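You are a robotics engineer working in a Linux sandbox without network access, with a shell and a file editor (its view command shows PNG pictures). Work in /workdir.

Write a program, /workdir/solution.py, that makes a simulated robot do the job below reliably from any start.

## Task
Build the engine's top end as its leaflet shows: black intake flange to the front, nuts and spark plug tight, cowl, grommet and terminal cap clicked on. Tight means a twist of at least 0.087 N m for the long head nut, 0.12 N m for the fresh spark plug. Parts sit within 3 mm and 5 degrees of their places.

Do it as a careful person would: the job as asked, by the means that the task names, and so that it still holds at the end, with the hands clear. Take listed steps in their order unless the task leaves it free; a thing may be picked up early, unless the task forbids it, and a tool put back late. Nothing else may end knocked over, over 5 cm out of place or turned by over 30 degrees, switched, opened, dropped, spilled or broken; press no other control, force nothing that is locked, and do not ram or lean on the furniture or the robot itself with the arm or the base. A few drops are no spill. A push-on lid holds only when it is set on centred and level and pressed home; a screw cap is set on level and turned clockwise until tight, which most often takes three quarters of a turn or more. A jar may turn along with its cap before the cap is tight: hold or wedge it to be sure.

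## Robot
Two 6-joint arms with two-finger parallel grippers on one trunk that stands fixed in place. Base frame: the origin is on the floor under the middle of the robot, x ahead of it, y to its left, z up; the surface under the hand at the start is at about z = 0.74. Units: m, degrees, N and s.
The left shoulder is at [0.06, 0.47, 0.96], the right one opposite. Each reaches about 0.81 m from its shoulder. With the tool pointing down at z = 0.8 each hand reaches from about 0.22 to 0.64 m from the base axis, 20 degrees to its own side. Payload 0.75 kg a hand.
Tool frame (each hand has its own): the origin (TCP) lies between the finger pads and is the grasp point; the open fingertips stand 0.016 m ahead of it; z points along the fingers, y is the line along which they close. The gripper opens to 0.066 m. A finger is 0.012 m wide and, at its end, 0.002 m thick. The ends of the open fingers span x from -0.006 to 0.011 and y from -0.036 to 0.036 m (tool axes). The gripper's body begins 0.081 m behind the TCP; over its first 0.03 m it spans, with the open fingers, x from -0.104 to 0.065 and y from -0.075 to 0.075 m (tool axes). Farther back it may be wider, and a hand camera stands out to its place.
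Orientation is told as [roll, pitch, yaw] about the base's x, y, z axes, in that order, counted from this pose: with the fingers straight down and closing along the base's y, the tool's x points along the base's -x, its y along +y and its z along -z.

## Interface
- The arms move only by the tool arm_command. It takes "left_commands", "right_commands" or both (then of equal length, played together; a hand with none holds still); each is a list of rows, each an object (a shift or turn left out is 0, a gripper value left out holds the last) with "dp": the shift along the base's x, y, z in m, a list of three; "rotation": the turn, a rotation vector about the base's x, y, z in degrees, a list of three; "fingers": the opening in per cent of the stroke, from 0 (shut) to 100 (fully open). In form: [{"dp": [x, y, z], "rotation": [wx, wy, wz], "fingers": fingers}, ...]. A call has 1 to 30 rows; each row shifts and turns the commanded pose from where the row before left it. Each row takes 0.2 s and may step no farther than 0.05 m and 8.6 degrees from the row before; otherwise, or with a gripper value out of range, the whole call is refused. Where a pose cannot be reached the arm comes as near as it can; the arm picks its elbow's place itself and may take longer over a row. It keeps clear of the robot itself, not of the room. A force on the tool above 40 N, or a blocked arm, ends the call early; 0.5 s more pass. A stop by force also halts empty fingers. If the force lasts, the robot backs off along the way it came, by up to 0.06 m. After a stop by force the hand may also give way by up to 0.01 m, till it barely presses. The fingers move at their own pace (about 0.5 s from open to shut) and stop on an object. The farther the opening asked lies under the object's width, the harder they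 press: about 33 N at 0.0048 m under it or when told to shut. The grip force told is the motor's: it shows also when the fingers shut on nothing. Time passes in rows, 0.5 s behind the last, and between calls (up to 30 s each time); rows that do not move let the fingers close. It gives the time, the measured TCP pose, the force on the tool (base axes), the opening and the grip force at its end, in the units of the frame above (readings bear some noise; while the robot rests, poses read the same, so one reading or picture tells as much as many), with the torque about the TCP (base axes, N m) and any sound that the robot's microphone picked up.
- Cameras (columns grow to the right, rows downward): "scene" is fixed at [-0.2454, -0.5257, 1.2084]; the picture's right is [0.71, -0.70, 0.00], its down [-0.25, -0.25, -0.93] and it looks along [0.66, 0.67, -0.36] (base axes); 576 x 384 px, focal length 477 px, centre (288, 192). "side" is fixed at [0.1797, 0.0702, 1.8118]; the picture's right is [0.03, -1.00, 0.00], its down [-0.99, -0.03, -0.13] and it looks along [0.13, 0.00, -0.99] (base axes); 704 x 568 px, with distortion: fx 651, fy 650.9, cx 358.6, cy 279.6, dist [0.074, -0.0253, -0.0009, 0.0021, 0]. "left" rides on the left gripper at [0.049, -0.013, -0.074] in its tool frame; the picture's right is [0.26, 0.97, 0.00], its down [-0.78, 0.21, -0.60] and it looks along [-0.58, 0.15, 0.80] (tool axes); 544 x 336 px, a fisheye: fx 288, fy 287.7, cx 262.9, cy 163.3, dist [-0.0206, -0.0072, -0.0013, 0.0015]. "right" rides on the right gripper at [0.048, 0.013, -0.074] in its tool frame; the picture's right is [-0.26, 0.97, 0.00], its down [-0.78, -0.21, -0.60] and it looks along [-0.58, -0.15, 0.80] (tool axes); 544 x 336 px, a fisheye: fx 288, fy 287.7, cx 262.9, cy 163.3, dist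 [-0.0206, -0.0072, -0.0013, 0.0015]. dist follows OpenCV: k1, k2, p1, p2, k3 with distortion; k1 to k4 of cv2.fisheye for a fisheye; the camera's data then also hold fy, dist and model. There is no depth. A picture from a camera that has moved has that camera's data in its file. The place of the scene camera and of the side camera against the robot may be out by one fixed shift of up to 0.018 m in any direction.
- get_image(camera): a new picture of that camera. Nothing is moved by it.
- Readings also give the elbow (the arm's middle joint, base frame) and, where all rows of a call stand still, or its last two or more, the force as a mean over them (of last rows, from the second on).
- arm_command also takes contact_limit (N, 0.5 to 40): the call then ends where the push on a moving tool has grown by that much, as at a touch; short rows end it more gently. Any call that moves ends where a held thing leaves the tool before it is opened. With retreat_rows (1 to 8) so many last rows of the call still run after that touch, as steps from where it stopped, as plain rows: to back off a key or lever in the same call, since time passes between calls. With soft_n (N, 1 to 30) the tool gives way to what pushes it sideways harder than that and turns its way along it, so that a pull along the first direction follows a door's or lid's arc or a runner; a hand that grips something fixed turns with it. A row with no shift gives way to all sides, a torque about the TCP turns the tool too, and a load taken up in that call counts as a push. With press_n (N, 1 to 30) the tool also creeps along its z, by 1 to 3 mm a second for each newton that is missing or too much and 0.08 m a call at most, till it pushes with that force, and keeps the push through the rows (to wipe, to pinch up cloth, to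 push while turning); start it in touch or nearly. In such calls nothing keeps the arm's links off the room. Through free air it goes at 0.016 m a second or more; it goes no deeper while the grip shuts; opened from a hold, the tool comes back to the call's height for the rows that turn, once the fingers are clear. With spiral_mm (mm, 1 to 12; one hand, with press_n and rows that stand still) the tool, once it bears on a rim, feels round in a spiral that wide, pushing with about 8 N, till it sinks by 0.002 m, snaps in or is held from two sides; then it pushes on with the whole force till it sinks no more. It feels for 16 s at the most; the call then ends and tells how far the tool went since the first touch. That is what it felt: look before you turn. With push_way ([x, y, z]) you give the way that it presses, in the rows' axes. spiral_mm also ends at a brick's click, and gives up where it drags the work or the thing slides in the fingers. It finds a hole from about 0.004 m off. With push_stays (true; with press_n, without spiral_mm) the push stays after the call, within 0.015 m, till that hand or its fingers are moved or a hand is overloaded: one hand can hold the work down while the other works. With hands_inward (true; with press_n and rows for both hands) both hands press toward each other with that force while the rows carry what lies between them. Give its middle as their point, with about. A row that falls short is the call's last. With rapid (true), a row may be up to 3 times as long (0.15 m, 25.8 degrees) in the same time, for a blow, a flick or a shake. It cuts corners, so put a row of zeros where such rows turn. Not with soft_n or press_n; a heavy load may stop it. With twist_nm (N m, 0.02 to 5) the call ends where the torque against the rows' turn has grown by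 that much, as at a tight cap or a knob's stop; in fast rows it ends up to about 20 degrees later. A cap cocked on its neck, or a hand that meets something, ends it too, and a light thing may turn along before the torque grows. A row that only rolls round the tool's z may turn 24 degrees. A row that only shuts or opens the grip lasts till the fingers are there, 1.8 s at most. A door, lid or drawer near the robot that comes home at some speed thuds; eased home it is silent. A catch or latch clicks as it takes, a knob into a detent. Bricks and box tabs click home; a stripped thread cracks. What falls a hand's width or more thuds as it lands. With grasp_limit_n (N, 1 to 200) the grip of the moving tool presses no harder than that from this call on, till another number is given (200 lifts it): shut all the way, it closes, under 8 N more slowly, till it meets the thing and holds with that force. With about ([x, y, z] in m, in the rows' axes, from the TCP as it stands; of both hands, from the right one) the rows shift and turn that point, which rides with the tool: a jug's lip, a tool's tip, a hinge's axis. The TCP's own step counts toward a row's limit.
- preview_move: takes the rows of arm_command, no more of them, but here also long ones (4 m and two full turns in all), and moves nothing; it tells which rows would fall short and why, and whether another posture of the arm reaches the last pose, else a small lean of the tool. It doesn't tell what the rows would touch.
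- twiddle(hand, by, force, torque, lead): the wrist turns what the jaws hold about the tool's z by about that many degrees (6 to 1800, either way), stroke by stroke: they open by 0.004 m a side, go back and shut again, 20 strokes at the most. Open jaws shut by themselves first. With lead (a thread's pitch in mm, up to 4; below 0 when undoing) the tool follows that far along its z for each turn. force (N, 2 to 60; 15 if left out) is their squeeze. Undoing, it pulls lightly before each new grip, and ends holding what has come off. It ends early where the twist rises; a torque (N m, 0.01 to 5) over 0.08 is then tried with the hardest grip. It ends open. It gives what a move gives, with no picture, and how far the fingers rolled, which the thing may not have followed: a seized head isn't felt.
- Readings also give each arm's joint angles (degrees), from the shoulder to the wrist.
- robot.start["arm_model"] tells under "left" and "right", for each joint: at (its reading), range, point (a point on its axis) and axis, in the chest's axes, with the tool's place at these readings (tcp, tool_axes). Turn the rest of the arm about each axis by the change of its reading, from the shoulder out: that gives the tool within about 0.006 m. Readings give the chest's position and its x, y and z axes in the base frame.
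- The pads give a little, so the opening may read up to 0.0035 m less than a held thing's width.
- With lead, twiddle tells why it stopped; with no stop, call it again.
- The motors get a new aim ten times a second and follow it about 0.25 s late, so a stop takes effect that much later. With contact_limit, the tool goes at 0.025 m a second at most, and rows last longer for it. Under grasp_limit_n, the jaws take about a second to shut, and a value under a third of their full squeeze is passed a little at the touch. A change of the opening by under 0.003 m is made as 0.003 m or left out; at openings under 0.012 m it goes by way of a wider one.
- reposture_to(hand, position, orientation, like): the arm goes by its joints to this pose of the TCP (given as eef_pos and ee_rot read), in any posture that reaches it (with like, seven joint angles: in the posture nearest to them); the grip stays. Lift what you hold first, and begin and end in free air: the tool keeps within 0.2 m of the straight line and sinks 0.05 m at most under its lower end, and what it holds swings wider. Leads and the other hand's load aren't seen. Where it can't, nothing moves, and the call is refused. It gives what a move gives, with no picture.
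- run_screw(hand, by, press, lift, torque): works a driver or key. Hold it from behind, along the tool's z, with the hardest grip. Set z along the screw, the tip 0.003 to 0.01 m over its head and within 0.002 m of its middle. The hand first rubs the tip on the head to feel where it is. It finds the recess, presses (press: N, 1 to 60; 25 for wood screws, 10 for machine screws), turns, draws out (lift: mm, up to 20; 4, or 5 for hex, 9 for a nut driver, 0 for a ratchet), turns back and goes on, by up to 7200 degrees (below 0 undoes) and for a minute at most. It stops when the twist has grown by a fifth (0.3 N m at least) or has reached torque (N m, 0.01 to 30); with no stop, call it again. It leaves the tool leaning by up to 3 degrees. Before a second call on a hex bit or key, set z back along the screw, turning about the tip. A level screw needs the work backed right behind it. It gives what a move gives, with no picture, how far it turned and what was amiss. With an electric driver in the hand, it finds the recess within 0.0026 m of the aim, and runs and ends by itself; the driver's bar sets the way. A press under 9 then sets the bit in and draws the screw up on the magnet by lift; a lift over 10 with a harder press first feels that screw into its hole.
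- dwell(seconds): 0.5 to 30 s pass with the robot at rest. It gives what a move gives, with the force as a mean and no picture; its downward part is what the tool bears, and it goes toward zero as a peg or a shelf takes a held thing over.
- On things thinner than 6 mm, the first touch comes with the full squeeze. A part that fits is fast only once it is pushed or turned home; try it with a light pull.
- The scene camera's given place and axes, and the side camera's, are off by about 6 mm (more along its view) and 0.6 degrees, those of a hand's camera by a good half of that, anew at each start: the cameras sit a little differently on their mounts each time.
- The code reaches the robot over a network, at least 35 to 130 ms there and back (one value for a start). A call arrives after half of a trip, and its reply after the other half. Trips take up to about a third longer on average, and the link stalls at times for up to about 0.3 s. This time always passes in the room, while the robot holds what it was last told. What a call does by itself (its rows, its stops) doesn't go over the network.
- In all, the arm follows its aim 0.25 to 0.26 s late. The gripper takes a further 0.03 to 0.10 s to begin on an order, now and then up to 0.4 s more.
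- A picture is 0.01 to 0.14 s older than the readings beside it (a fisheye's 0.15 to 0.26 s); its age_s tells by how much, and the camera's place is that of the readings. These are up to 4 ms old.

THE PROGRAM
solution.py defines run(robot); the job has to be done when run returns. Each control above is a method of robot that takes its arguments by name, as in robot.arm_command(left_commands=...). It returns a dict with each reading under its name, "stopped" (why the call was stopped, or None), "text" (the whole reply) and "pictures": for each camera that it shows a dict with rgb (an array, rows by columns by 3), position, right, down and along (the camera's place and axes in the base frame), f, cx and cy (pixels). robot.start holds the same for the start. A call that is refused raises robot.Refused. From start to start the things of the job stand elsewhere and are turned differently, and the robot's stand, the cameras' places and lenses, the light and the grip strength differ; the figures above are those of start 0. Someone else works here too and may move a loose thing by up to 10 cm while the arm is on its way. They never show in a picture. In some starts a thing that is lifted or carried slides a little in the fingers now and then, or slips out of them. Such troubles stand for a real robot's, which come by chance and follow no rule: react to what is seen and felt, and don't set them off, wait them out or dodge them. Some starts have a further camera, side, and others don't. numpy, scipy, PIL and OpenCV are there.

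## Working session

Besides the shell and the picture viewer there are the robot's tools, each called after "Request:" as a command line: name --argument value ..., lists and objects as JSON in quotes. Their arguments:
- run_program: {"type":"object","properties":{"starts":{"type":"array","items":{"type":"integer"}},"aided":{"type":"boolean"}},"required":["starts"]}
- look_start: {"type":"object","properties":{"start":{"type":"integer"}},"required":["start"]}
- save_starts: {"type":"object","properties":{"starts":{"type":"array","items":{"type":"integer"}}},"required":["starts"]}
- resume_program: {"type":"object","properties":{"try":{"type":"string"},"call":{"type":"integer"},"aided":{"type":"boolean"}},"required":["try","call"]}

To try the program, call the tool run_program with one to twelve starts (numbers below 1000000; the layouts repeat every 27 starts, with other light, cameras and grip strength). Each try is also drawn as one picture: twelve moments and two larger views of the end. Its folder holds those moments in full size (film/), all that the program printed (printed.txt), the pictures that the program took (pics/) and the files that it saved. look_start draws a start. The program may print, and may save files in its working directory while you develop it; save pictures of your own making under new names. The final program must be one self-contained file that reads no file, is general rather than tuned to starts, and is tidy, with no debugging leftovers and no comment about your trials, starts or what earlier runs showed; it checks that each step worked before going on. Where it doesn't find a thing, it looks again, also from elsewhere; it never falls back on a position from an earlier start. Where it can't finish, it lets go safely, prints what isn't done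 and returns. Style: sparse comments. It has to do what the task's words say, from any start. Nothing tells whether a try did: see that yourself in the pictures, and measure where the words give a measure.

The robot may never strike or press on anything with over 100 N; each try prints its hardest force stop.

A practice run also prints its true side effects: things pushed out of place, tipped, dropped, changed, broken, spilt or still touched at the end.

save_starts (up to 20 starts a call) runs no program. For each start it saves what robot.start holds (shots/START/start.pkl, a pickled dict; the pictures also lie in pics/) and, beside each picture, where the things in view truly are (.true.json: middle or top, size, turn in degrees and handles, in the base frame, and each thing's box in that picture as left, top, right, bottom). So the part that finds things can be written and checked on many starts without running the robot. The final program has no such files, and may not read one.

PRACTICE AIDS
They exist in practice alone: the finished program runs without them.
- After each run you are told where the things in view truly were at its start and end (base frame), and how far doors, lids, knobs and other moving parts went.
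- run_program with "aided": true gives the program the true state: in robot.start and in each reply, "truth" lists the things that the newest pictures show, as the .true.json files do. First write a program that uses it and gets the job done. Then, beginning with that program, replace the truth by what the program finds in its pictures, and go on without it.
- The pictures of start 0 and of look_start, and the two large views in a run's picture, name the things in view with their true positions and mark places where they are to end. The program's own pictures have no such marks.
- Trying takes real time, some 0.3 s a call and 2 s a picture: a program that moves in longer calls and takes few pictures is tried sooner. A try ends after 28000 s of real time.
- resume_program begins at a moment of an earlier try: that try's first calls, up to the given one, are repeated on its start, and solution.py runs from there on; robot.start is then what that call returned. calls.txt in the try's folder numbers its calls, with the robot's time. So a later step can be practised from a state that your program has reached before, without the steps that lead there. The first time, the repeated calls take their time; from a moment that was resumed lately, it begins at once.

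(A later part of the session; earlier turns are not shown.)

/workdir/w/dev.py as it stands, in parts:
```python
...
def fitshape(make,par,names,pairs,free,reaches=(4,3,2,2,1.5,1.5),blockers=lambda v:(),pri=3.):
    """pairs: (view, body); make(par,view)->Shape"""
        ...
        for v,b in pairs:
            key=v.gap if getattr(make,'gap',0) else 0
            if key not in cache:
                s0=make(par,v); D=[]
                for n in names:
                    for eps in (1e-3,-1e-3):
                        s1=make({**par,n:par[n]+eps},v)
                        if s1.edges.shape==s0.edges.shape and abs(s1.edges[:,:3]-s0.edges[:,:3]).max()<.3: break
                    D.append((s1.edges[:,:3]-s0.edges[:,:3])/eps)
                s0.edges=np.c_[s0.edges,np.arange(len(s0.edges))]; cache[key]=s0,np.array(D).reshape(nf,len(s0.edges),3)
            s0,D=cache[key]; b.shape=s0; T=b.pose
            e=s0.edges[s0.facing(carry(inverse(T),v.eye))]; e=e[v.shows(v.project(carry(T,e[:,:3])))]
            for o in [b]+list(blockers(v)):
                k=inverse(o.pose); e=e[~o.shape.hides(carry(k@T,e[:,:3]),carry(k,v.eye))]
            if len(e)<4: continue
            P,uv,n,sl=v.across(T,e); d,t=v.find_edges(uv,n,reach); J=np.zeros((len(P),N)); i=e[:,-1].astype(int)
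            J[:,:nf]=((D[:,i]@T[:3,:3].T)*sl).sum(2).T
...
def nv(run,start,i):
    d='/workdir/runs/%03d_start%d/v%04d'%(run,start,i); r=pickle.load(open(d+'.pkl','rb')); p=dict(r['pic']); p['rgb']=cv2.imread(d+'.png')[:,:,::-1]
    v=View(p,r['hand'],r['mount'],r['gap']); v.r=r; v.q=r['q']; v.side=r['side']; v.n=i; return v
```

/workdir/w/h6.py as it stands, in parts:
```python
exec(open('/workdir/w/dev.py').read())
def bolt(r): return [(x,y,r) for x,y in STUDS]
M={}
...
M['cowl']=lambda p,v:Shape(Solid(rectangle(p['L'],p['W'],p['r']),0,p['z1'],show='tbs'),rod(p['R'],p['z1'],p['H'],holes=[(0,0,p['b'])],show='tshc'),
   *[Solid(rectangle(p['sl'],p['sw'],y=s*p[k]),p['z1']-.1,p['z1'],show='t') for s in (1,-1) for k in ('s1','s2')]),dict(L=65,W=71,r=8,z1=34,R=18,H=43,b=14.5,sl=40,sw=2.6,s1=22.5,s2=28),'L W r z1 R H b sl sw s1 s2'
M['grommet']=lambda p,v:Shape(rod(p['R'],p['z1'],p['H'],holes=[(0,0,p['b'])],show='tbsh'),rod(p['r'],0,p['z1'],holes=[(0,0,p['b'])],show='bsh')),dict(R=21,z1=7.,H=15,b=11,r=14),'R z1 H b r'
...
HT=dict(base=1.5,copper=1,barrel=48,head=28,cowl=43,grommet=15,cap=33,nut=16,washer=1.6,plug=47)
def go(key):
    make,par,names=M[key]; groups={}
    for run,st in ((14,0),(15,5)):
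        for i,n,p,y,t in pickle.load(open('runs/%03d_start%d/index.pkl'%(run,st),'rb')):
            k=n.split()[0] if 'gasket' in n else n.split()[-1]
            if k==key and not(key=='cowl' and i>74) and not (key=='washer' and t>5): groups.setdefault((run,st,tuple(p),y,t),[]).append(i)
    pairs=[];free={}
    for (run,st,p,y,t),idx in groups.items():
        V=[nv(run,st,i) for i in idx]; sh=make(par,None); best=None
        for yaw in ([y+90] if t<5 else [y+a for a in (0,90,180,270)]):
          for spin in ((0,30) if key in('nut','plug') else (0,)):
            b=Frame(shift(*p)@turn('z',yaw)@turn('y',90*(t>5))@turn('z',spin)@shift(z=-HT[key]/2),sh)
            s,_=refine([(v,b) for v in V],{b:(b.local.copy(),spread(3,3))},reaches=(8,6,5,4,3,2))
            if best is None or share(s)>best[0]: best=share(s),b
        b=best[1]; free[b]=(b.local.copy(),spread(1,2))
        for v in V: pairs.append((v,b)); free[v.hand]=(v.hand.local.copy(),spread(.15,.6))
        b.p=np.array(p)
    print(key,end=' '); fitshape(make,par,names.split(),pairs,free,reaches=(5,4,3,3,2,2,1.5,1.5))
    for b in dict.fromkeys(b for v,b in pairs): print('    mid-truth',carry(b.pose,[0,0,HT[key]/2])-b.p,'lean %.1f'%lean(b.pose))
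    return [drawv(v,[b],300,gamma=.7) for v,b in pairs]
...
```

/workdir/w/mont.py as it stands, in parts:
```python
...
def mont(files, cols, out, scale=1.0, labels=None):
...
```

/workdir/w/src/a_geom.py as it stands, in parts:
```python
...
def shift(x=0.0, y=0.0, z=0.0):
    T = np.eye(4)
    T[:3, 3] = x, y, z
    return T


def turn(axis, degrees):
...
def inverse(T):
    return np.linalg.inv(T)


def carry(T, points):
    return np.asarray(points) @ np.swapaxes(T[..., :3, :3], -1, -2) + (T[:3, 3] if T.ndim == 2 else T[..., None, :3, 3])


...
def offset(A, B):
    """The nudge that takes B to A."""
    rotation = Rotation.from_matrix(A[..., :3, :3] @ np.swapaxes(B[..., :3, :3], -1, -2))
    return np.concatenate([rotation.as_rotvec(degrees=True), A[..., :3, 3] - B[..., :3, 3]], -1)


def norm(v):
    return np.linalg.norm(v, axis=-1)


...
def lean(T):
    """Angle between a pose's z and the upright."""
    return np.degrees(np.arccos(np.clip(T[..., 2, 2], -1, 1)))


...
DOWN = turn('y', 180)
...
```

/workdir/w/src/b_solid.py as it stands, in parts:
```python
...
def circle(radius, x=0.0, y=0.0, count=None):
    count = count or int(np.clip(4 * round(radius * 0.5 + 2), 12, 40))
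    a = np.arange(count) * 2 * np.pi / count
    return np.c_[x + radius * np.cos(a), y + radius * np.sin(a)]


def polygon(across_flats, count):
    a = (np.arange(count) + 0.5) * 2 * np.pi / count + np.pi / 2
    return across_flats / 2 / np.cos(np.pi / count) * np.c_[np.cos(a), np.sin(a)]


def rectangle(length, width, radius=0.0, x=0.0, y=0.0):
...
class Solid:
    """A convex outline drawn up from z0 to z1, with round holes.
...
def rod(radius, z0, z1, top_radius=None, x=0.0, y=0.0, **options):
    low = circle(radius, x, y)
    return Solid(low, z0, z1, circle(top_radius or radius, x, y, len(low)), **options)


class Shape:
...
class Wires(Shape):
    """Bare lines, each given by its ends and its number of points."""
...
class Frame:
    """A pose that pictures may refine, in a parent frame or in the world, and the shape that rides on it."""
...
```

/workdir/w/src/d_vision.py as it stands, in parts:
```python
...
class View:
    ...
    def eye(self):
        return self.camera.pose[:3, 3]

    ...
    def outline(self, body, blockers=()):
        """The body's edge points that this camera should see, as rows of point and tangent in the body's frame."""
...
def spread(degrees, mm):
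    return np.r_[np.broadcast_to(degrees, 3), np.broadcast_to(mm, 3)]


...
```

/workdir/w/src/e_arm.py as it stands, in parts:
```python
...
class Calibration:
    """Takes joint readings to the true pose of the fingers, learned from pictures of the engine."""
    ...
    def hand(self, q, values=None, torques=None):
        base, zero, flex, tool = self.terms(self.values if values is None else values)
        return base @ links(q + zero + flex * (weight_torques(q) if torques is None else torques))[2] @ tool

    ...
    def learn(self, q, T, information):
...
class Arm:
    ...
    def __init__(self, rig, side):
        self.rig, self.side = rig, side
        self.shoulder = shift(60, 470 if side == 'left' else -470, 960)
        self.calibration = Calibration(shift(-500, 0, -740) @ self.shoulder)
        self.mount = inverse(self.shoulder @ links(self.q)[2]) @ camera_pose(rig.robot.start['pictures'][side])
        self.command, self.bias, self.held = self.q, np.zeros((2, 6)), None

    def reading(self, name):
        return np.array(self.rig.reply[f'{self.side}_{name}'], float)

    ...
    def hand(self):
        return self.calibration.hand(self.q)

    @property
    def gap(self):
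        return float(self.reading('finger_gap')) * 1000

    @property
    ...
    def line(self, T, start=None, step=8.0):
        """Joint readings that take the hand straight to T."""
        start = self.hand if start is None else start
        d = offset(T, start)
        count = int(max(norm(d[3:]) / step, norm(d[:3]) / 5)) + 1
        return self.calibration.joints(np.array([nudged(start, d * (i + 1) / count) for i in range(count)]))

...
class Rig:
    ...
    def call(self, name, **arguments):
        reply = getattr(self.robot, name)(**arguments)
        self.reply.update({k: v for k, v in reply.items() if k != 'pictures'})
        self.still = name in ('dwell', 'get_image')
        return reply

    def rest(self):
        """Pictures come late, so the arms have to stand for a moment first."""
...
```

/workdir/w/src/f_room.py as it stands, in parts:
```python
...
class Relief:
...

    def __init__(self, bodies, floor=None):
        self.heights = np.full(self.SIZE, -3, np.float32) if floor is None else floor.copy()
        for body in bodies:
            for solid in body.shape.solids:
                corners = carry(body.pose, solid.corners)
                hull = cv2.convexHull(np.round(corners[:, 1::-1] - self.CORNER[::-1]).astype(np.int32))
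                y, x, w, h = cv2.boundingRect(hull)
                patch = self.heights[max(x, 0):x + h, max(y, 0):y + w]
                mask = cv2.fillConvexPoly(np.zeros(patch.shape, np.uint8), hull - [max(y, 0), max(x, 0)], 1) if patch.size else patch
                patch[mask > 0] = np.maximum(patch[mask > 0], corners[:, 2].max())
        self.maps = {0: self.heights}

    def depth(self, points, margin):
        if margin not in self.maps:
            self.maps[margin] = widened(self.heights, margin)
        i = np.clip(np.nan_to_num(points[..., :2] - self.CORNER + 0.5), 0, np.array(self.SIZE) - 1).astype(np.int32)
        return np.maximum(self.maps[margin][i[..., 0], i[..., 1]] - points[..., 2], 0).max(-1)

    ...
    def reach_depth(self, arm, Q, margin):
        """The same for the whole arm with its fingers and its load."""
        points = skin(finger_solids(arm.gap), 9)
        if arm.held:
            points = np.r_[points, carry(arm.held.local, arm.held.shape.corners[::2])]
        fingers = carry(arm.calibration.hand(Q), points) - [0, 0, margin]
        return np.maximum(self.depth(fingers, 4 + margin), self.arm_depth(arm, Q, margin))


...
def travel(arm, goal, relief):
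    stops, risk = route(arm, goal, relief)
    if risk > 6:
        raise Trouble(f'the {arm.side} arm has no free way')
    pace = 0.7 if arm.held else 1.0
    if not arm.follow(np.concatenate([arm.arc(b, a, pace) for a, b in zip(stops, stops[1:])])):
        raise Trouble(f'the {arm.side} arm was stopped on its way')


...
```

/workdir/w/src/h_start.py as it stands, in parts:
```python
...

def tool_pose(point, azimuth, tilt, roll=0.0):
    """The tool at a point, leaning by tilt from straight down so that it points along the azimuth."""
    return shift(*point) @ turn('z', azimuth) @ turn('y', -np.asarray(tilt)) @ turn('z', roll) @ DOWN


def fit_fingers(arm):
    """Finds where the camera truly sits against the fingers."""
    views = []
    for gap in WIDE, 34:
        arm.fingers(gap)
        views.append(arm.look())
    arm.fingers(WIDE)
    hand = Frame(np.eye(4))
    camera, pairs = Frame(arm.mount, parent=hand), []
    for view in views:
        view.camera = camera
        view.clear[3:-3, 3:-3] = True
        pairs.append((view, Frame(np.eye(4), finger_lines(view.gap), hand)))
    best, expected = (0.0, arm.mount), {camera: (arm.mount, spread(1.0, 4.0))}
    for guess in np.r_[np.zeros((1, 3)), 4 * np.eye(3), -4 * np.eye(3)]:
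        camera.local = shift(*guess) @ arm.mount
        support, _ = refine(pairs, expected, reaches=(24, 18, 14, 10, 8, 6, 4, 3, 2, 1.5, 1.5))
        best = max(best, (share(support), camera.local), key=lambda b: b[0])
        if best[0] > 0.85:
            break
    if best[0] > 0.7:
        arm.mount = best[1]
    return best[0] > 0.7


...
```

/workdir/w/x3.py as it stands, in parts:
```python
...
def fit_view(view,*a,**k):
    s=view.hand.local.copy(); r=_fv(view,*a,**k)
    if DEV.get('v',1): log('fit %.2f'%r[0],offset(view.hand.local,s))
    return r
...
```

```bash
cd /workdir; cat > w/src/c_parts.py <<'EOF'


# ---------------------------------------------------------------- the hand and the engine

LENS_RIM = 1.02
TIP = np.array([3.0, 0.0, 16.75])
WIDE = 66.0


def finger_solids(gap, show=''):
    """Each finger is a wedge under a thick root; its pad leans in toward the tip."""
    out = []
    for s in (1, -1):
        def section(x0, x1, y0, y1):
            return rectangle(x1 - x0, y1 - y0, x=(x0 + x1) / 2, y=s * (gap + y0 + y1) / 2)
        waist = section(-23.6, 15.2, 5.3, 25.2)
        out.append(Solid(waist, -52, 0, section(-4.75, 4.7, 0.1, 2.8), show=show, place=shift(*TIP)))
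        out.append(Solid(section(-31, 27, 7, 30), -72, -52, waist, show='', place=shift(*TIP)))
    return out


def finger_lines(gap):
    """The edges of the fingers that their own camera sees."""
    def pad(x, slope, back):
        return [x + slope * back, gap / 2 + 0.07 + 0.101 * back, -back]

    def flank(back):
        return [4.69 + 0.2026 * back, gap / 2 + 2.79 + 0.431 * back, -back]
    lines = [(pad(-4.76, -0.362, 2), pad(-4.76, -0.362, 58), 22), (flank(2), flank(50), 22),
             (pad(-2.8, 0, 0), pad(2.7, 0, 0), 8), (pad(6.1, 0, 71.8), pad(17.1, 0, 71.8), 6),
             (pad(-4.91, 0.2026, 28), pad(-4.91, 0.2026, 58), 10), (pad(5.36, -0.364, 28), pad(5.36, -0.364, 50), 8)]
    return Wires([(TIP + np.multiply(a, [1, s, 1]), TIP + np.multiply(b, [1, s, 1]), n) for a, b, n in lines for s in (1, -1)])


STUDS = 20.0 * np.array([(1, 1), (-1, 1), (-1, -1), (1, -1)])
DECK, PISTON_TOP, STUD_TOP = 81.25, 109.35, 155.3
CRANK = shift(z=45) @ turn('y', 90)
CRANKCASE = Shape(
    Solid(rectangle(111, 131.2, x=9.85), 0, 4.75, pitch=4),
    Solid(rectangle(56.5, 60.5, 6.3), DECK - 8, DECK, holes=[(0, 0, 18.5)], show='thc'),
    Solid(rectangle(62, 62), 5, DECK - 6, show=''),
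    Solid(rectangle(44, 96), 5, 14, show=''),
    rod(16.75, DECK - 8, PISTON_TOP, show='tsc'),
    rod(42, 28, 61, place=CRANK, show=''), rod(18, -44, -28, place=CRANK, show=''), rod(7, -60, -44, place=CRANK, show=''),
    *[rod(2.5, DECK, STUD_TOP, x=x, y=y, show='ts', pitch=2.5) for x, y in STUDS],
    *[rod(4.85, 4.75, 8.8, x=9.85 + 46 * a, y=56 * b, pitch=4) for a in (1, -1) for b in (1, -1)])
EOF
cat > w/h8.py <<'EOF'
exec(open('/workdir/w/dev.py').read())
# refit run 013 calibrations with the corrected model, and refit the engine's dimensions
eng=Frame(np.eye(4),CRANKCASE); OUT={}; allv=[]
for st in (0,5,17):
    C=pickle.load(open('runs/013_start%d/cal.pkl'%st,'rb'))
    for side in ('left','right'):
        c=C[side]; m=shift(1.1,0,-1.15)@c['mount']; cal=Calibration(c['shoulder']); old_=Calibration(c['shoulder']); old_.values=c['values']
        for i in range(c['survey'][0]-11,c['survey'][1]):
            v=nv(13,st,i); v.camera.local=m; v.hand.local=old_.hand(v.q)@shift(-1.1,0,1.15)
            if len(v.outline(eng))<120: continue
            s,H=fit_view(v,[eng],reach=10)
            if s>.6: cal.learn(v.q,v.hand.local,H); allv.append(v)
        Q,S,W=map(np.array,zip(*cal.sights)); print(st,side,len(Q),offset(S,cal.hand(Q)).std(0),cal.values[[0,1,5,13,14,15,16,21,22,23]])
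        OUT[st,side]=cal.shoulder,cal.values,m
pickle.dump(OUT,open('w/cal3.pkl','wb'))
def make(p,v=None):
    S=[Solid(rectangle(p['pw'],p['ph'],x=p['px']),p['z0'],p['zpl'],pitch=4),
       Solid(rectangle(p['dx'],p['dy'],p['dr']),p['zd']-8,p['zd'],holes=[(0,0,p['rh'])],show='thc'),rod(p['rp'],p['zd']-8,p['zp'],show='tsc')]+list(CRANKCASE.solids[2:4])+list(CRANKCASE.solids[5:8])
    S+=[rod(p['rs'],p['zd'],p['zt'],x=x*p['s']/20,y=y*p['s']/20,show='ts',pitch=3) for x,y in STUDS]
    S+=[rod(p['rb'],p['zpl'],p['zb'],x=p['px']+a*p['bx'],y=b*p['by'],show='tbs') for a in(1,-1) for b in (1,-1)]
    return Shape(*S)
par=dict(pw=111,ph=131.2,px=9.85,z0=0,zpl=4.75,dx=56.5,dy=60.5,dr=6.3,zd=81.25,rh=18.5,rp=16.75,zp=109.35,rs=2.5,zt=155.3,rb=4.85,zb=8.8,bx=46,by=56,s=20)
V=[v for v in allv if norm(v.eye-[0,0,80])<250][::2]
fitshape(make,par,[k for k in par if k!='z0'],[(v,eng) for v in V],{v.hand:(v.hand.local.copy(),spread(.2,.5)) for v in V},(2,1.5,1.5))
EOF
python w/h8.py
python - <<'EOF'
s=open('/workdir/w/h6.py').read()
s=s.replace("V=[nv(run,st,i) for i in idx];","V=[recal(nv(run,st,i),st) for i in idx];").replace("/19.8","/20").replace("s=19.8","s=20").replace("s1=22.5,s2=28","s1=22.6,s2=28.1").replace("sl=40,","sl=40.3,")
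s=s.replace("def go(key):","""CAL=pickle.load(open('/workdir/w/cal3.pkl','rb'))
def recal(v,st):
    sh,val,m=CAL[st,v.side]; c=Calibration(sh); c.values=val; v.hand.local=c.hand(v.q); v.camera.local=m; return v
def go(key):""")
open('/workdir/w/h6.py','w').write(s)
s=open('/workdir/w/dev.py').read()
s=s.replace("D.append((s1.edges[:,:3]-s0.edges[:,:3])/eps)","D.append((s1.edges[:,:3]-s0.edges[:,:3])/eps if s1.edges.shape==s0.edges.shape else 0*s0.edges[:,:3])")
open('/workdir/w/dev.py','w').write(s)
EOF
python w/h6.py base copper barrel head cowl grommet cap nut washer plug; python -c "
import cv2; a=cv2.imread('/workdir/w/m.png'); print(a.shape); cv2.imwrite('/workdir/w/m.png',cv2.resize(a[600:],None,fx=.8,fy=.8,interpolation=cv2.INTER_AREA))"
```

```text
0 left 16 [0.07 0.1  0.08 0.42 0.31 0.47] [ 0.27 -0.11  0.97 -0.   -0.02  0.21  0.2   0.14  0.08 -0.07]
0 right 18 [0.12 0.08 0.08 0.34 0.51 0.37] [ 0.13 -0.21 -0.06  0.01 -0.01  0.09  0.15  0.05  0.23 -0.09]
5 left 15 [0.07 0.09 0.09 0.34 0.21 0.29] [ 0.01 -0.28  0.37 -0.01 -0.03  0.04  0.09  0.24  0.07 -0.24]
5 right 18 [0.09 0.11 0.07 0.36 0.36 0.4 ] [ 0.18  0.2  -0.49  0.02 -0.07  0.16  0.25  0.04  0.2  -0.08]
17 left 17 [0.12 0.07 0.08 0.3  0.33 0.53] [-0.08  0.29  1.89 -0.02  0.03  0.1   0.06  0.16  0.06 -0.02]
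17 right 19 [0.29 0.07 0.06 0.36 0.77 0.59] [ 0.06  0.11 -0.88  0.02  0.    0.19  0.11  0.05  0.06 -0.  ]
pw=111.38(0.17) ph=131.50(0.16) px=9.80(0.06) zpl=4.17(0.31) dx=56.37(0.06) dy=60.36(0.06) dr=6.00(0.13) zd=81.04(0.17) rh=18.44(0.03) rp=16.78(0.02) zp=109.15(0.16) rs=2.53(0.01) zt=155.22(0.13) rb=4.75(0.04) zb=8.96(0.31) bx=46.15(0.07) by=56.02(0.07) s=20.00(0.02) | med 0.180 sup 0.84
base L=55.44(0.13) W=59.45(0.14) r=5.87(0.15) R=18.99(0.05) h=3.73(0.03) s=19.88(0.05) | med 0.188 sup 0.90
    mid-truth [-0.2   0.29 -0.49] lean 0.2
copper L=53.68(0.12) W=53.73(0.12) r=6.03(0.14) R=17.55(0.05) h=3.74(0.02) s=19.92(0.05) | med 0.135 sup 0.93
    mid-truth [ 0.15  0.01 -0.83] lean 0.1
barrel L=58.09(0.05) W=64.02(0.05) r=7.53(0.07) z0=1.88(0.12) z1=47.83(0.02) R=17.13(0.02) h=3.47(0.01) l=53.82(0.04) r2=5.87(0.09) fh=21.63(0.32) fw=27.30(0.15) fx=34.22(0.05) fz=23.95(0.12) port=4.69(0.17) | med 0.219 sup 0.88
    mid-truth [ 0.95 -3.13 -0.92] lean 0.1
    mid-truth [-1.32  2.94 -0.79] lean 0.1
head L=58.03(0.05) W=63.96(0.06) r=7.35(0.09) z0=0.92(1.10) z1=14.13(1.10) h=3.54(0.01) R=11.31(0.02) H=27.46(1.10) b=7.04(0.02) | med 0.231 sup 0.77
    mid-truth [ 0.21  0.32 -1.13] lean 0.3
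    mid-truth [-0.24  0.15 -1.3 ] lean 0.1
cowl L=64.70(0.37) W=70.99(0.39) r=9.14(0.20) z1=32.87(0.73) R=18.84(0.11) H=43.30(0.73) b=14.75(0.09) sl=43.46(0.38) sw=2.89(0.08) s1=24.10(0.13) s2=27.05(0.15) | med 0.216 sup 0.87
    mid-truth [-0.29 -0.52 -1.44] lean 0.1
grommet R=20.74(0.06) z1=4.05(0.14) H=11.58(0.14) b=11.08(0.05) r=16.44(0.20) | med 0.199 sup 0.84
    mid-truth [ 0.17 -0.07  1.49] lean 0.2
cap R=8.70(0.02) z1=29.98(0.10) H=32.53(0.11) r=6.43(0.12) | med 0.264 sup 0.83
    mid-truth [-0.1  -0.12 -0.12] lean 0.3
    mid-truth [-0.75 -1.01 -0.77] lean 90.7
nut F=9.98(0.03) H=15.93(0.05) b=2.97(0.02) | med 0.170 sup 0.79
    mid-truth [ 0.01 -0.25 -0.49] lean 0.2
    mid-truth [-0.79  0.27 -0.99] lean 89.6
washer R=6.95(0.03) H=0.38(0.11) b=3.46(0.04) | med 0.131 sup 0.96
    mid-truth [-0.5  -0.25  0.45] lean 0.8
plug r0=6.64(0.06) z0=7.87(0.09) r1=9.01(0.07) z1=11.92(0.09) F=18.92(0.05) z2=19.02(0.09) r2=7.36(0.08) z3=25.85(0.33) r3=5.33(0.03) z4=41.23(0.16) r4=2.79(0.04) H=45.17(0.13) | med 0.256 sup 0.59
    mid-truth [-0.4  -0.18  0.82] lean 0.1
    mid-truth [-1.24 -0.02 -0.76] lean 90.0
(3000, 1500, 3)
```

View /workdir/w/m.png

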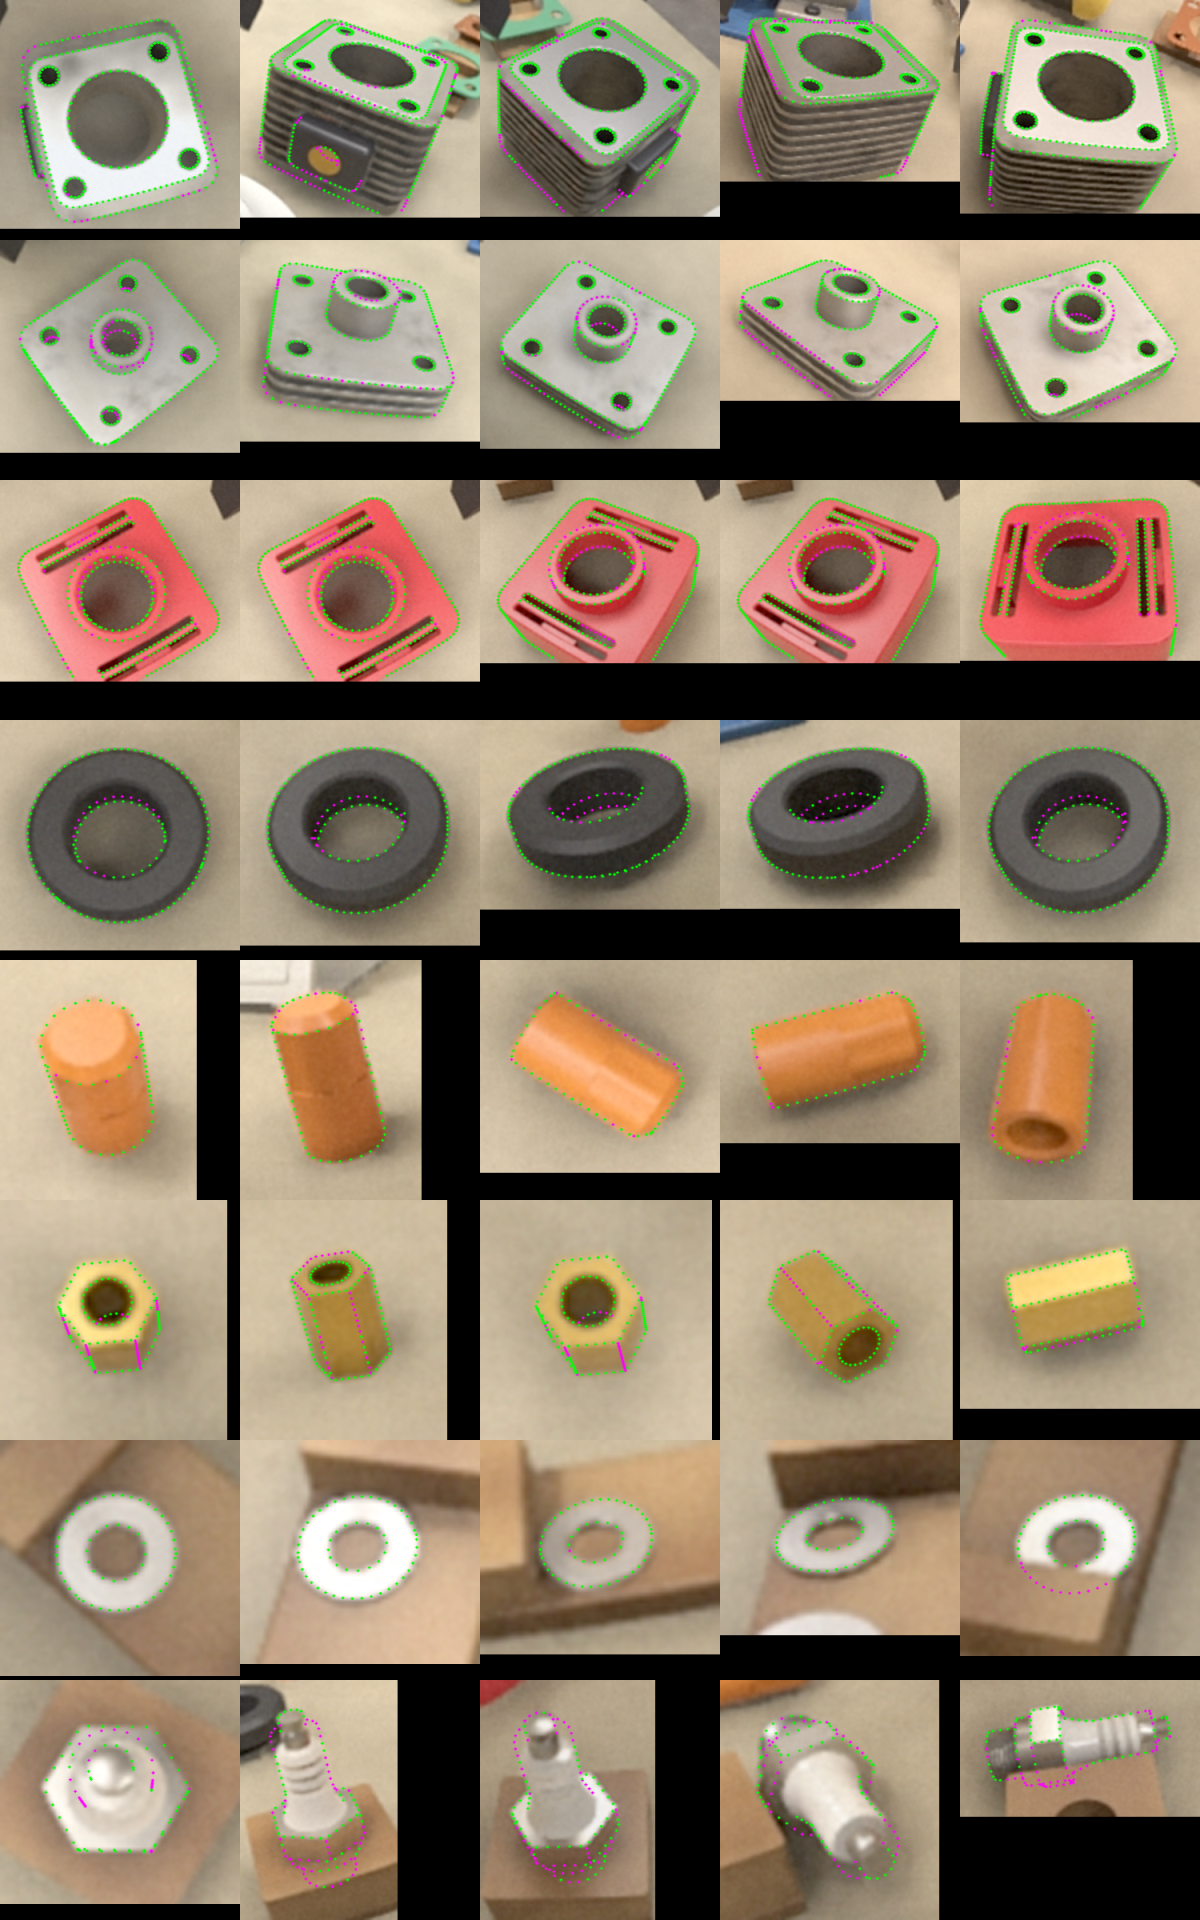

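```bash
cd /workdir; head -2 runs/014_start0/calls.txt; tail -2 runs/014_start0/calls.txt; python - <<'EOF'
exec(open('/workdir/w/h6.py').read().split("if __name__")[0])
M['plug']=lambda p,v:Shape(rod(p['r0'],0,p['z0'],show='bs'),rod(p['r1'],p['z0'],p['z1'],show='bs'),Solid(polygon(p['F'],6),p['z1'],p['z2'],show='tbsc'),rod(p['r2'],p['z2'],p['z3'],p['r3'],show='s'),
   rod(p['r3'],p['z3'],p['z4'],show='ts'),rod(p['r4'],p['z4']+3,p['H'],show='ts')),dict(r0=6.7,z0=7.9,r1=9,z1=12,F=19,z2=19,r2=7.4,z3=26,r3=5.3,z4=39,r4=3.1,H=46.7),'r0 z0 r1 z1 F z2 r2 z3 r3 z4 r4 H'
M['cowl']=M['cowl'][0],dict(L=65,W=71,r=9,z1=33,R=18.8,H=43.2,b=14.7,sl=43.5,sw=3,s1=24.1,s2=30),M['cowl'][2]
M['grommet']=lambda p,v:Shape(rod(p['R'],p['z1'],p['z2'],holes=[(0,0,p['b'])],show='bs'),rod(p['R'],p['z2'],15,p['Rt'],holes=[(0,0,p['b'])],show='th'),rod(p['r'],0,p['z1'],holes=[(0,0,p['b2'])],show='bsh')),dict(R=21,z1=7.,z2=13.5,Rt=19.5,b=11,b2=11,r=14),'R z1 z2 Rt b b2 r'
ims=go('plug')[7:]+go('cowl')+go('grommet')[2:6]
mont(ims,4,'w/m.png')
EOF
```

```text
1 1.3 s reposture_to
2 2.7 s reposture_to
423 759.0 s get_image
424 763.1 s arm_command
plug r0=6.62(0.06) z0=7.83(0.09) r1=8.94(0.07) z1=11.90(0.09) F=18.91(0.05) z2=19.01(0.09) r2=7.36(0.08) z3=25.83(0.33) r3=5.30(0.03) z4=36.93(0.12) r4=2.83(0.04) H=45.12(0.13) | med 0.272 sup 0.63
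    mid-truth [-0.39 -0.18  0.75] lean 0.1
    mid-truth [-1.26 -0.03 -0.64] lean 90.1
cowl L=64.69(0.37) W=70.86(0.39) r=9.15(0.20) z1=32.86(0.72) R=18.83(0.11) H=43.24(0.72) b=14.72(0.09) sl=43.46(0.33) sw=3.02(0.08) s1=24.03(0.13) s2=30.17(0.17) | med 0.235 sup 0.86
    mid-truth [-0.35 -0.49 -1.13] lean 0.2
grommet R=20.89(0.06) z1=6.55(0.11) z2=13.40(0.14) Rt=18.29(0.25) b=11.70(0.05) b2=11.83(0.06) r=13.54(0.19) | med 0.191 sup 0.88
    mid-truth [ 0.24 -0.03 -0.68] lean 0.8
```

View /workdir/w/m.png

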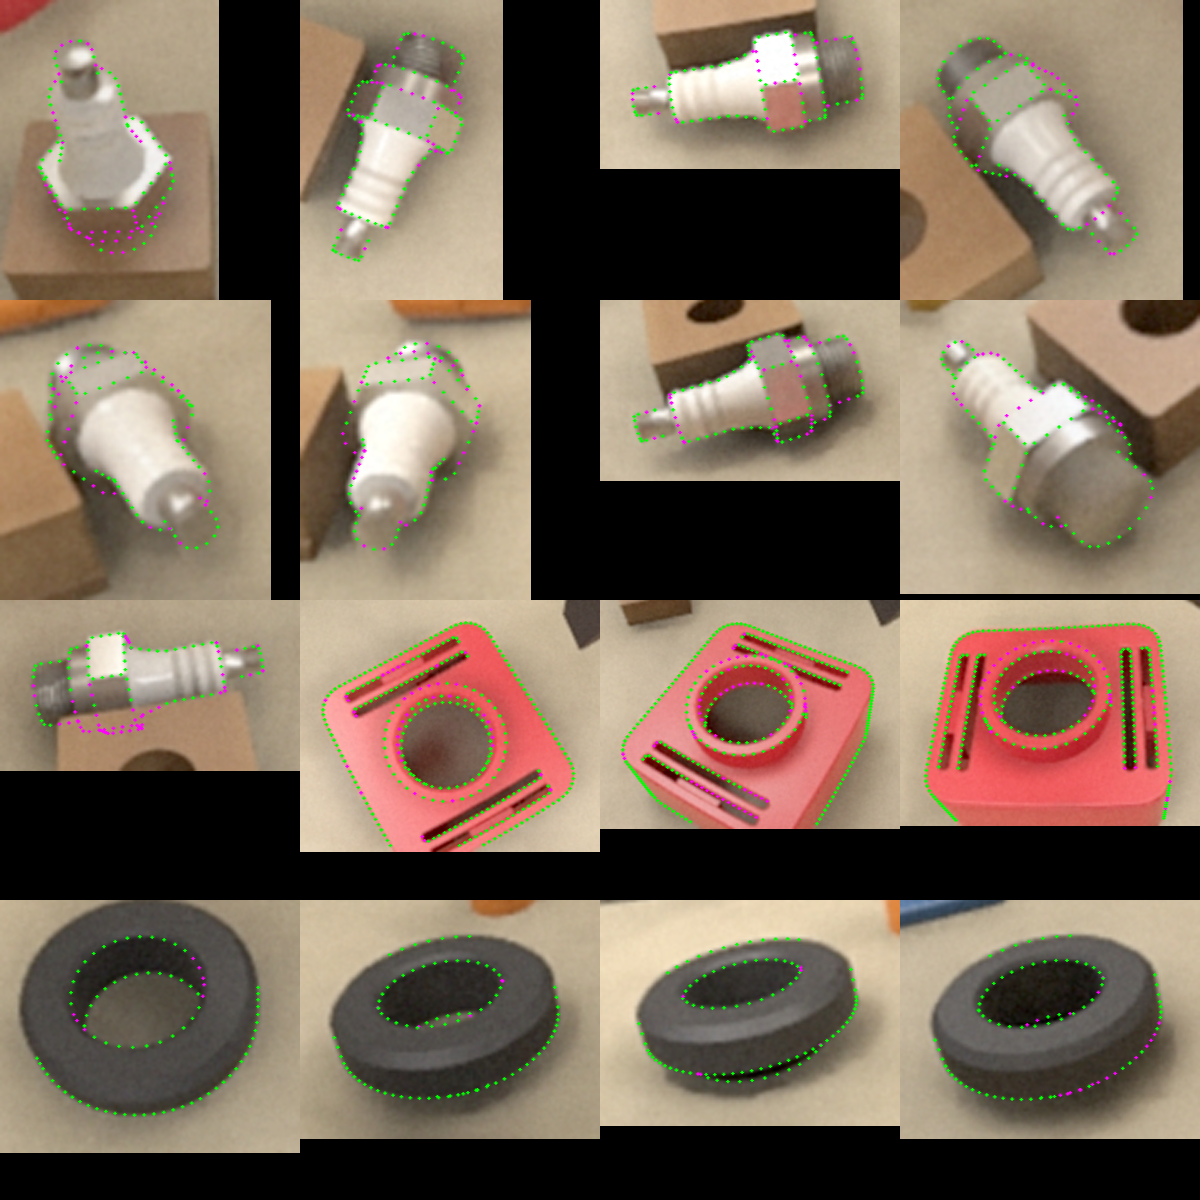

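```bash
cd /workdir; python - <<'EOF'
p='w/src/c_parts.py'; s=open(p).read()
s=s[:s.index("STUDS = 20.0")]+'''STUDS = 20.0 * np.array([(1, 1), (-1, 1), (-1, -1), (1, -1)])
DECK, PISTON_TOP, STUD_TOP = 81.85, 109.95, 156.0
CRANK = shift(z=46) @ turn('y', 90)
CRANKCASE = Shape(
    Solid(rectangle(111.3, 131.4, x=9.8), 0.7, 5, pitch=4),
    Solid(rectangle(56.4, 60.4, 6), DECK - 8, DECK, holes=[(0, 0, 18.45)], show='thc'),
    Solid(rectangle(62, 62), 5, DECK - 6, show=''),
    Solid(rectangle(44, 96), 5, 14, show=''),
    rod(16.78, DECK - 8, PISTON_TOP, show='tsc'),
    rod(42, 28, 61, place=CRANK, show=''), rod(18, -44, -28, place=CRANK, show=''), rod(7, -60, -44, place=CRANK, show=''),
    *[rod(2.53, DECK, STUD_TOP, x=x, y=y, show='ts', pitch=2.5) for x, y in STUDS],
    *[rod(4.75, 5, 9.7, x=9.8 + 46.15 * a, y=56 * b, pitch=4) for a in (1, -1) for b in (1, -1)])


# ---------------------------------------------------------------- the parts

def tool_pose(point, azimuth, tilt, roll=0.0):
    """The tool at a point, leaning by tilt from straight down so that it points along the azimuth."""
    return shift(*point) @ turn('z', azimuth) @ turn('y', -np.asarray(tilt)) @ turn('z', roll) @ DOWN


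def grips(point, width, azimuths=(0,), bite=5.0, tilts=range(-60, 61, 6), dislike=0):
    """Ways to hold a part at a point that lies bite behind the fingertips: pose of the tool, width and cost."""
    return [(tool_pose(point, azimuth, tilt) @ shift(*[0, 0, bite] - TIP), width, dislike + abs(tilt) * (0.3 if tilt > 0 else 0.45))
            for azimuth in azimuths for tilt in tilts]


def stud_holes(radius):
    return [(x, y, radius) for x, y in STUDS]


class Kind:
    """A sort of part, in a frame at the middle of its foot. It looks the same when turned by period (0: round)."""

    def __init__(self, name, period, squeeze, ways, *solids, flips=False, lies=None):
        self.name, self.period, self.squeeze, self.flips, self.lies = name, period, squeeze, flips, lies
        self.shape = Shape(*solids)
        self.height, self.radius = self.shape.corners[:, 2].max(), norm(self.shape.corners[:, :2]).max()
        self.tools, self.widths, self.costs = map(np.array, zip(*ways))
        self.twins = turn('z', np.arange(0, 360, period or 15))
        if flips:
            self.twins = np.r_[self.twins, shift(z=self.height) @ turn('x', 180) @ self.twins]


STEEP = range(-108, 109, 6)
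BASE_GASKET = Kind('base gasket', 180, 6, grips((0, 0, 0.7), 60, dislike=4) + grips((0, 0, 0.7), 56, [90]),
                   Solid(rectangle(55.8, 59.8, 6), 0, 1.5, holes=[(0, 0, 19.1)] + stud_holes(3.75)))
BORE = [(0, 0, 17.13)] + stud_holes(3.47)
BARREL = Kind('barrel', 360, 200, grips((0, 0, 42), 58, [90, 270], 4) + grips((0, 24, 41), 16, [0, 180], 6, dislike=15)
              + grips((0, -24, 41), 16, [0, 180], 6, dislike=15),
              Solid(rectangle(58.1, 64, 7.5), 1.9, 47.8, holes=BORE, show='tbsc'),
              Solid(rectangle(53.8, 53.8, 5.9), 47.8, 48, holes=BORE, show='thc'),
              Solid(rectangle(21.6, 27.3, 3), 29, 34.2, place=shift(z=24) @ turn('y', -90), show='ts'),
              rod(5.5, 34.2, 34.3, place=shift(z=24) @ turn('y', -90), show='t'))
COPPER_GASKET = Kind('copper gasket', 180, 6, grips((0, 0, 0.5), 54, [0, 90], 4),
                     Solid(rectangle(53.9, 53.9, 6), 0, 1, holes=[(0, 0, 17.6)] + stud_holes(3.75)))
HEAD = Kind('head', 180, 200, grips((0, 0, 22.5), 22.6, range(0, 180, 15), 4),
            Solid(rectangle(58, 64, 7.4), 1, 14.2, holes=stud_holes(3.54), show='tbshc'),
            rod(11.3, 14.2, 27.55, show='tbs'), rod(8, 27.5, 27.55, holes=[(0, 0, 7.04)], show='hc'))
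WASHER = Kind('washer', 0, 12, [grips((0, 0, 0.8), 14, bite=0.8 / np.cos(np.radians(t)) - 4.75 * np.tan(np.radians(abs(t))), tilts=[t])[0]
                                for t in range(-48, 49, 6)],
              rod(6.95, 0, 1.6, holes=[(0, 0, 3.46)], show='th', pitch=1), flips=True)
NUT = Kind('nut', 60, 200, grips((0, 0, 11), 10, bite=3, tilts=STEEP) + grips((0, 0, 11), 11.5, [30], 3, STEEP, dislike=20),
           Solid(polygon(10, 6), 0, 16, holes=[(0, 0, 2.97)], show='tbshc', pitch=1), flips=True, lies=5.0)
PLUG = Kind('spark plug', 60, 200, grips((0, 0, 16.5), 19, bite=3, tilts=STEEP) + grips((0, 0, 32), 10.6, [0, 30], 4, STEEP, dislike=25),
            rod(6.65, 0, 7.85, show='bs'), rod(8.95, 7.85, 11.9, show='bs'), Solid(polygon(18.9, 6), 11.9, 19, show='tbsc'),
            rod(7.35, 19, 25.8, 5.3, show='s'), rod(5.3, 25.8, 36.9, show='ts'), rod(2.85, 39, 45.1, show='ts'), lies=9.5)
COWL = Kind('cowl', 180, 200, grips((0, 0, 39.5), 37.6, range(0, 180, 15), 3),
            Solid(rectangle(64.8, 70.9, 9.1), 0, 32.7, holes=[(0, 0, 14.7)], show='tbs'),
            rod(18.8, 32.7, 43, holes=[(0, 0, 14.7)], show='tshc'),
            *[Solid(rectangle(43.5, 3, y=y), 32.6, 32.7, show='t') for y in (-30.1, -24.05, 24.05, 30.1)])
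GROMMET = Kind('grommet', 0, 10, grips((0, 0, 11), 41.8, bite=2.5),
               rod(20.9, 6.6, 13.4, holes=[(0, 0, 11.7)], show='tbs'), rod(20.9, 13.4, 15, 18.3, holes=[(0, 0, 11.7)], show='th'),
               rod(14.5, 0, 6.6, holes=[(0, 0, 11.8)], show='bsh'))
CAP = Kind('terminal cap', 0, 15, grips((0, 0, 23), 17.4, bite=4, tilts=STEEP),
           rod(8.7, 0, 30, show='bs'), rod(8.7, 30, 32.5, 6.4, show='tbs'), rod(8, 0, 0.1, holes=[(0, 0, 6)], show='hc'), lies=8.7)


class Part(Frame):
    def __init__(self, kind, pose):
        super().__init__(pose, kind.shape)
        self.kind, self.mounted = kind, False

    @property
    def middle(self):
        return carry(self.pose, [0, 0, self.kind.height / 2])
'''
open(p,'w').write(s)
p='w/src/h_start.py'; s=open(p).read()
a=s.index("def tool_pose"); b=s.index("def fit_fingers"); s=s[:a]+s[b:]
open(p,'w').write(s)

p='w/src/f_room.py'; s=open(p).read()
a=s.index("    def __init__(self, bodies, floor=None):"); b=s.index("    def depth(self")
s=s[:a]+'''    def __init__(self, bodies, floor):
        self.heights = floor.copy()
        for body in bodies:
            for solid in body.shape.solids:
                corners, T = carry(body.pose, solid.corners), body.pose @ solid.place
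                cells = np.clip(corners[:, :2] - self.CORNER, 0, np.array(self.SIZE) - 2)
                (x0, y0), (x1, y1) = cells.min(0).astype(int), cells.max(0).astype(int) + 2
                mask = np.zeros((x1 - x0, y1 - y0), np.uint8)
                cv2.fillConvexPoly(mask, cv2.convexHull(np.round(cells - [x0, y0]).astype(np.int32)[:, ::-1].copy()), 1)
                if lean(T) < 10 and solid.holes and solid.holes[0][2] > 10:
                    cv2.circle(mask, tuple(np.round(T[:2, 3] - self.CORNER - [x0, y0]).astype(int)[::-1].tolist()), int(solid.holes[0][2]), 0, -1)
                patch = self.heights[x0:x1, y0:y1]
                patch[mask > 0] = np.maximum(patch[mask > 0], corners[:, 2].max())
        self.maps = {0: self.heights}

'''+s[b:]
s=s.replace("carry(arm.held.local, arm.held.shape.corners[::2])","carry(arm.held.local, arm.held.shape.corners[::2])")
open(p,'w').write(s)

p='w/src/e_arm.py'; s=open(p).read()
s=s.replace("""        self.command, self.bias, self.held = self.q, np.zeros((2, 6)), None
""","""        self.command, self.bias, self.drift = self.q, np.zeros((2, 6)), np.eye(4)
        self.held, self.gaps = None, [WIDE]
""")
s=s.replace("""        return self.calibration.hand(self.q)

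    @property
    def gap(self):
        return float(self.reading('finger_gap')) * 1000
""","""        return self.drift @ self.calibration.hand(self.q)

    @property
    def pose(self):
        \"\"\"Lets the arm stand as the parent frame of what it holds.\"\"\"
        return self.hand

    def joints(self, T):
        return self.calibration.joints(inverse(self.drift) @ T)

    @property
    def gap(self):
        return float(np.mean(self.gaps[-4:]))

    def note_gap(self, fresh):
        gap = float(self.reading('finger_gap')) * 1000
        self.gaps = [gap] if fresh or abs(gap - self.gap) > 1.3 else self.gaps + [gap]
""")
s=s.replace("return self.calibration.joints(np.array([nudged","return self.joints(np.array([nudged")
s=s.replace("""        self.still = name in ('dwell', 'get_image')
""","""        self.still = name in ('dwell', 'get_image')
        for arm in self.arms:
            arm.note_gap(any('fingers' in row for row in arguments.get(arm.side + '_commands', ())))
""")
open(p,'w').write(s)
p='w/src/f_room.py'; s=open(p).read()
s=s.replace("""    pace = 0.7 if arm.held else 1.0
""","""    pace, arm.drift = 0.7 if arm.held else 1.0, np.eye(4)
""")
open(p,'w').write(s)
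EOF
grep -n "gap" runs/013_start0/log.txt | head -2; python - <<'EOF'
import pickle,numpy as np
for st in (0,5,17):
    print([round(pickle.load(open('/workdir/runs/013_start%d/v%04d.pkl'%(st,i),'rb'))['gap'],1) for i in list(range(0,14))+list(range(23,30))])
EOF
```

```text
[66.1, 34.0, 66.1, 66.1, 66.1, 66.1, 66.1, 66.1, 66.1, 66.1, 66.1, 66.1, 66.1, 66.1, 66.1, 34.0, 66.1, 66.1, 66.1, 66.1, 66.1]
[66.1, 33.9, 66.1, 66.1, 66.1, 66.1, 66.1, 66.1, 66.1, 66.1, 66.1, 66.1, 66.1, 66.1, 66.1, 33.9, 66.1, 66.1, 66.1, 66.1, 66.1]
[66.0, 34.0, 66.0, 66.0, 66.0, 66.0, 66.0, 66.0, 66.0, 66.0, 66.0, 66.0, 66.0, 66.0, 66.0, 34.0, 66.0, 66.0, 66.0, 66.0, 66.0]grep: runs/013_start0/log.txt: No such file or directory
```

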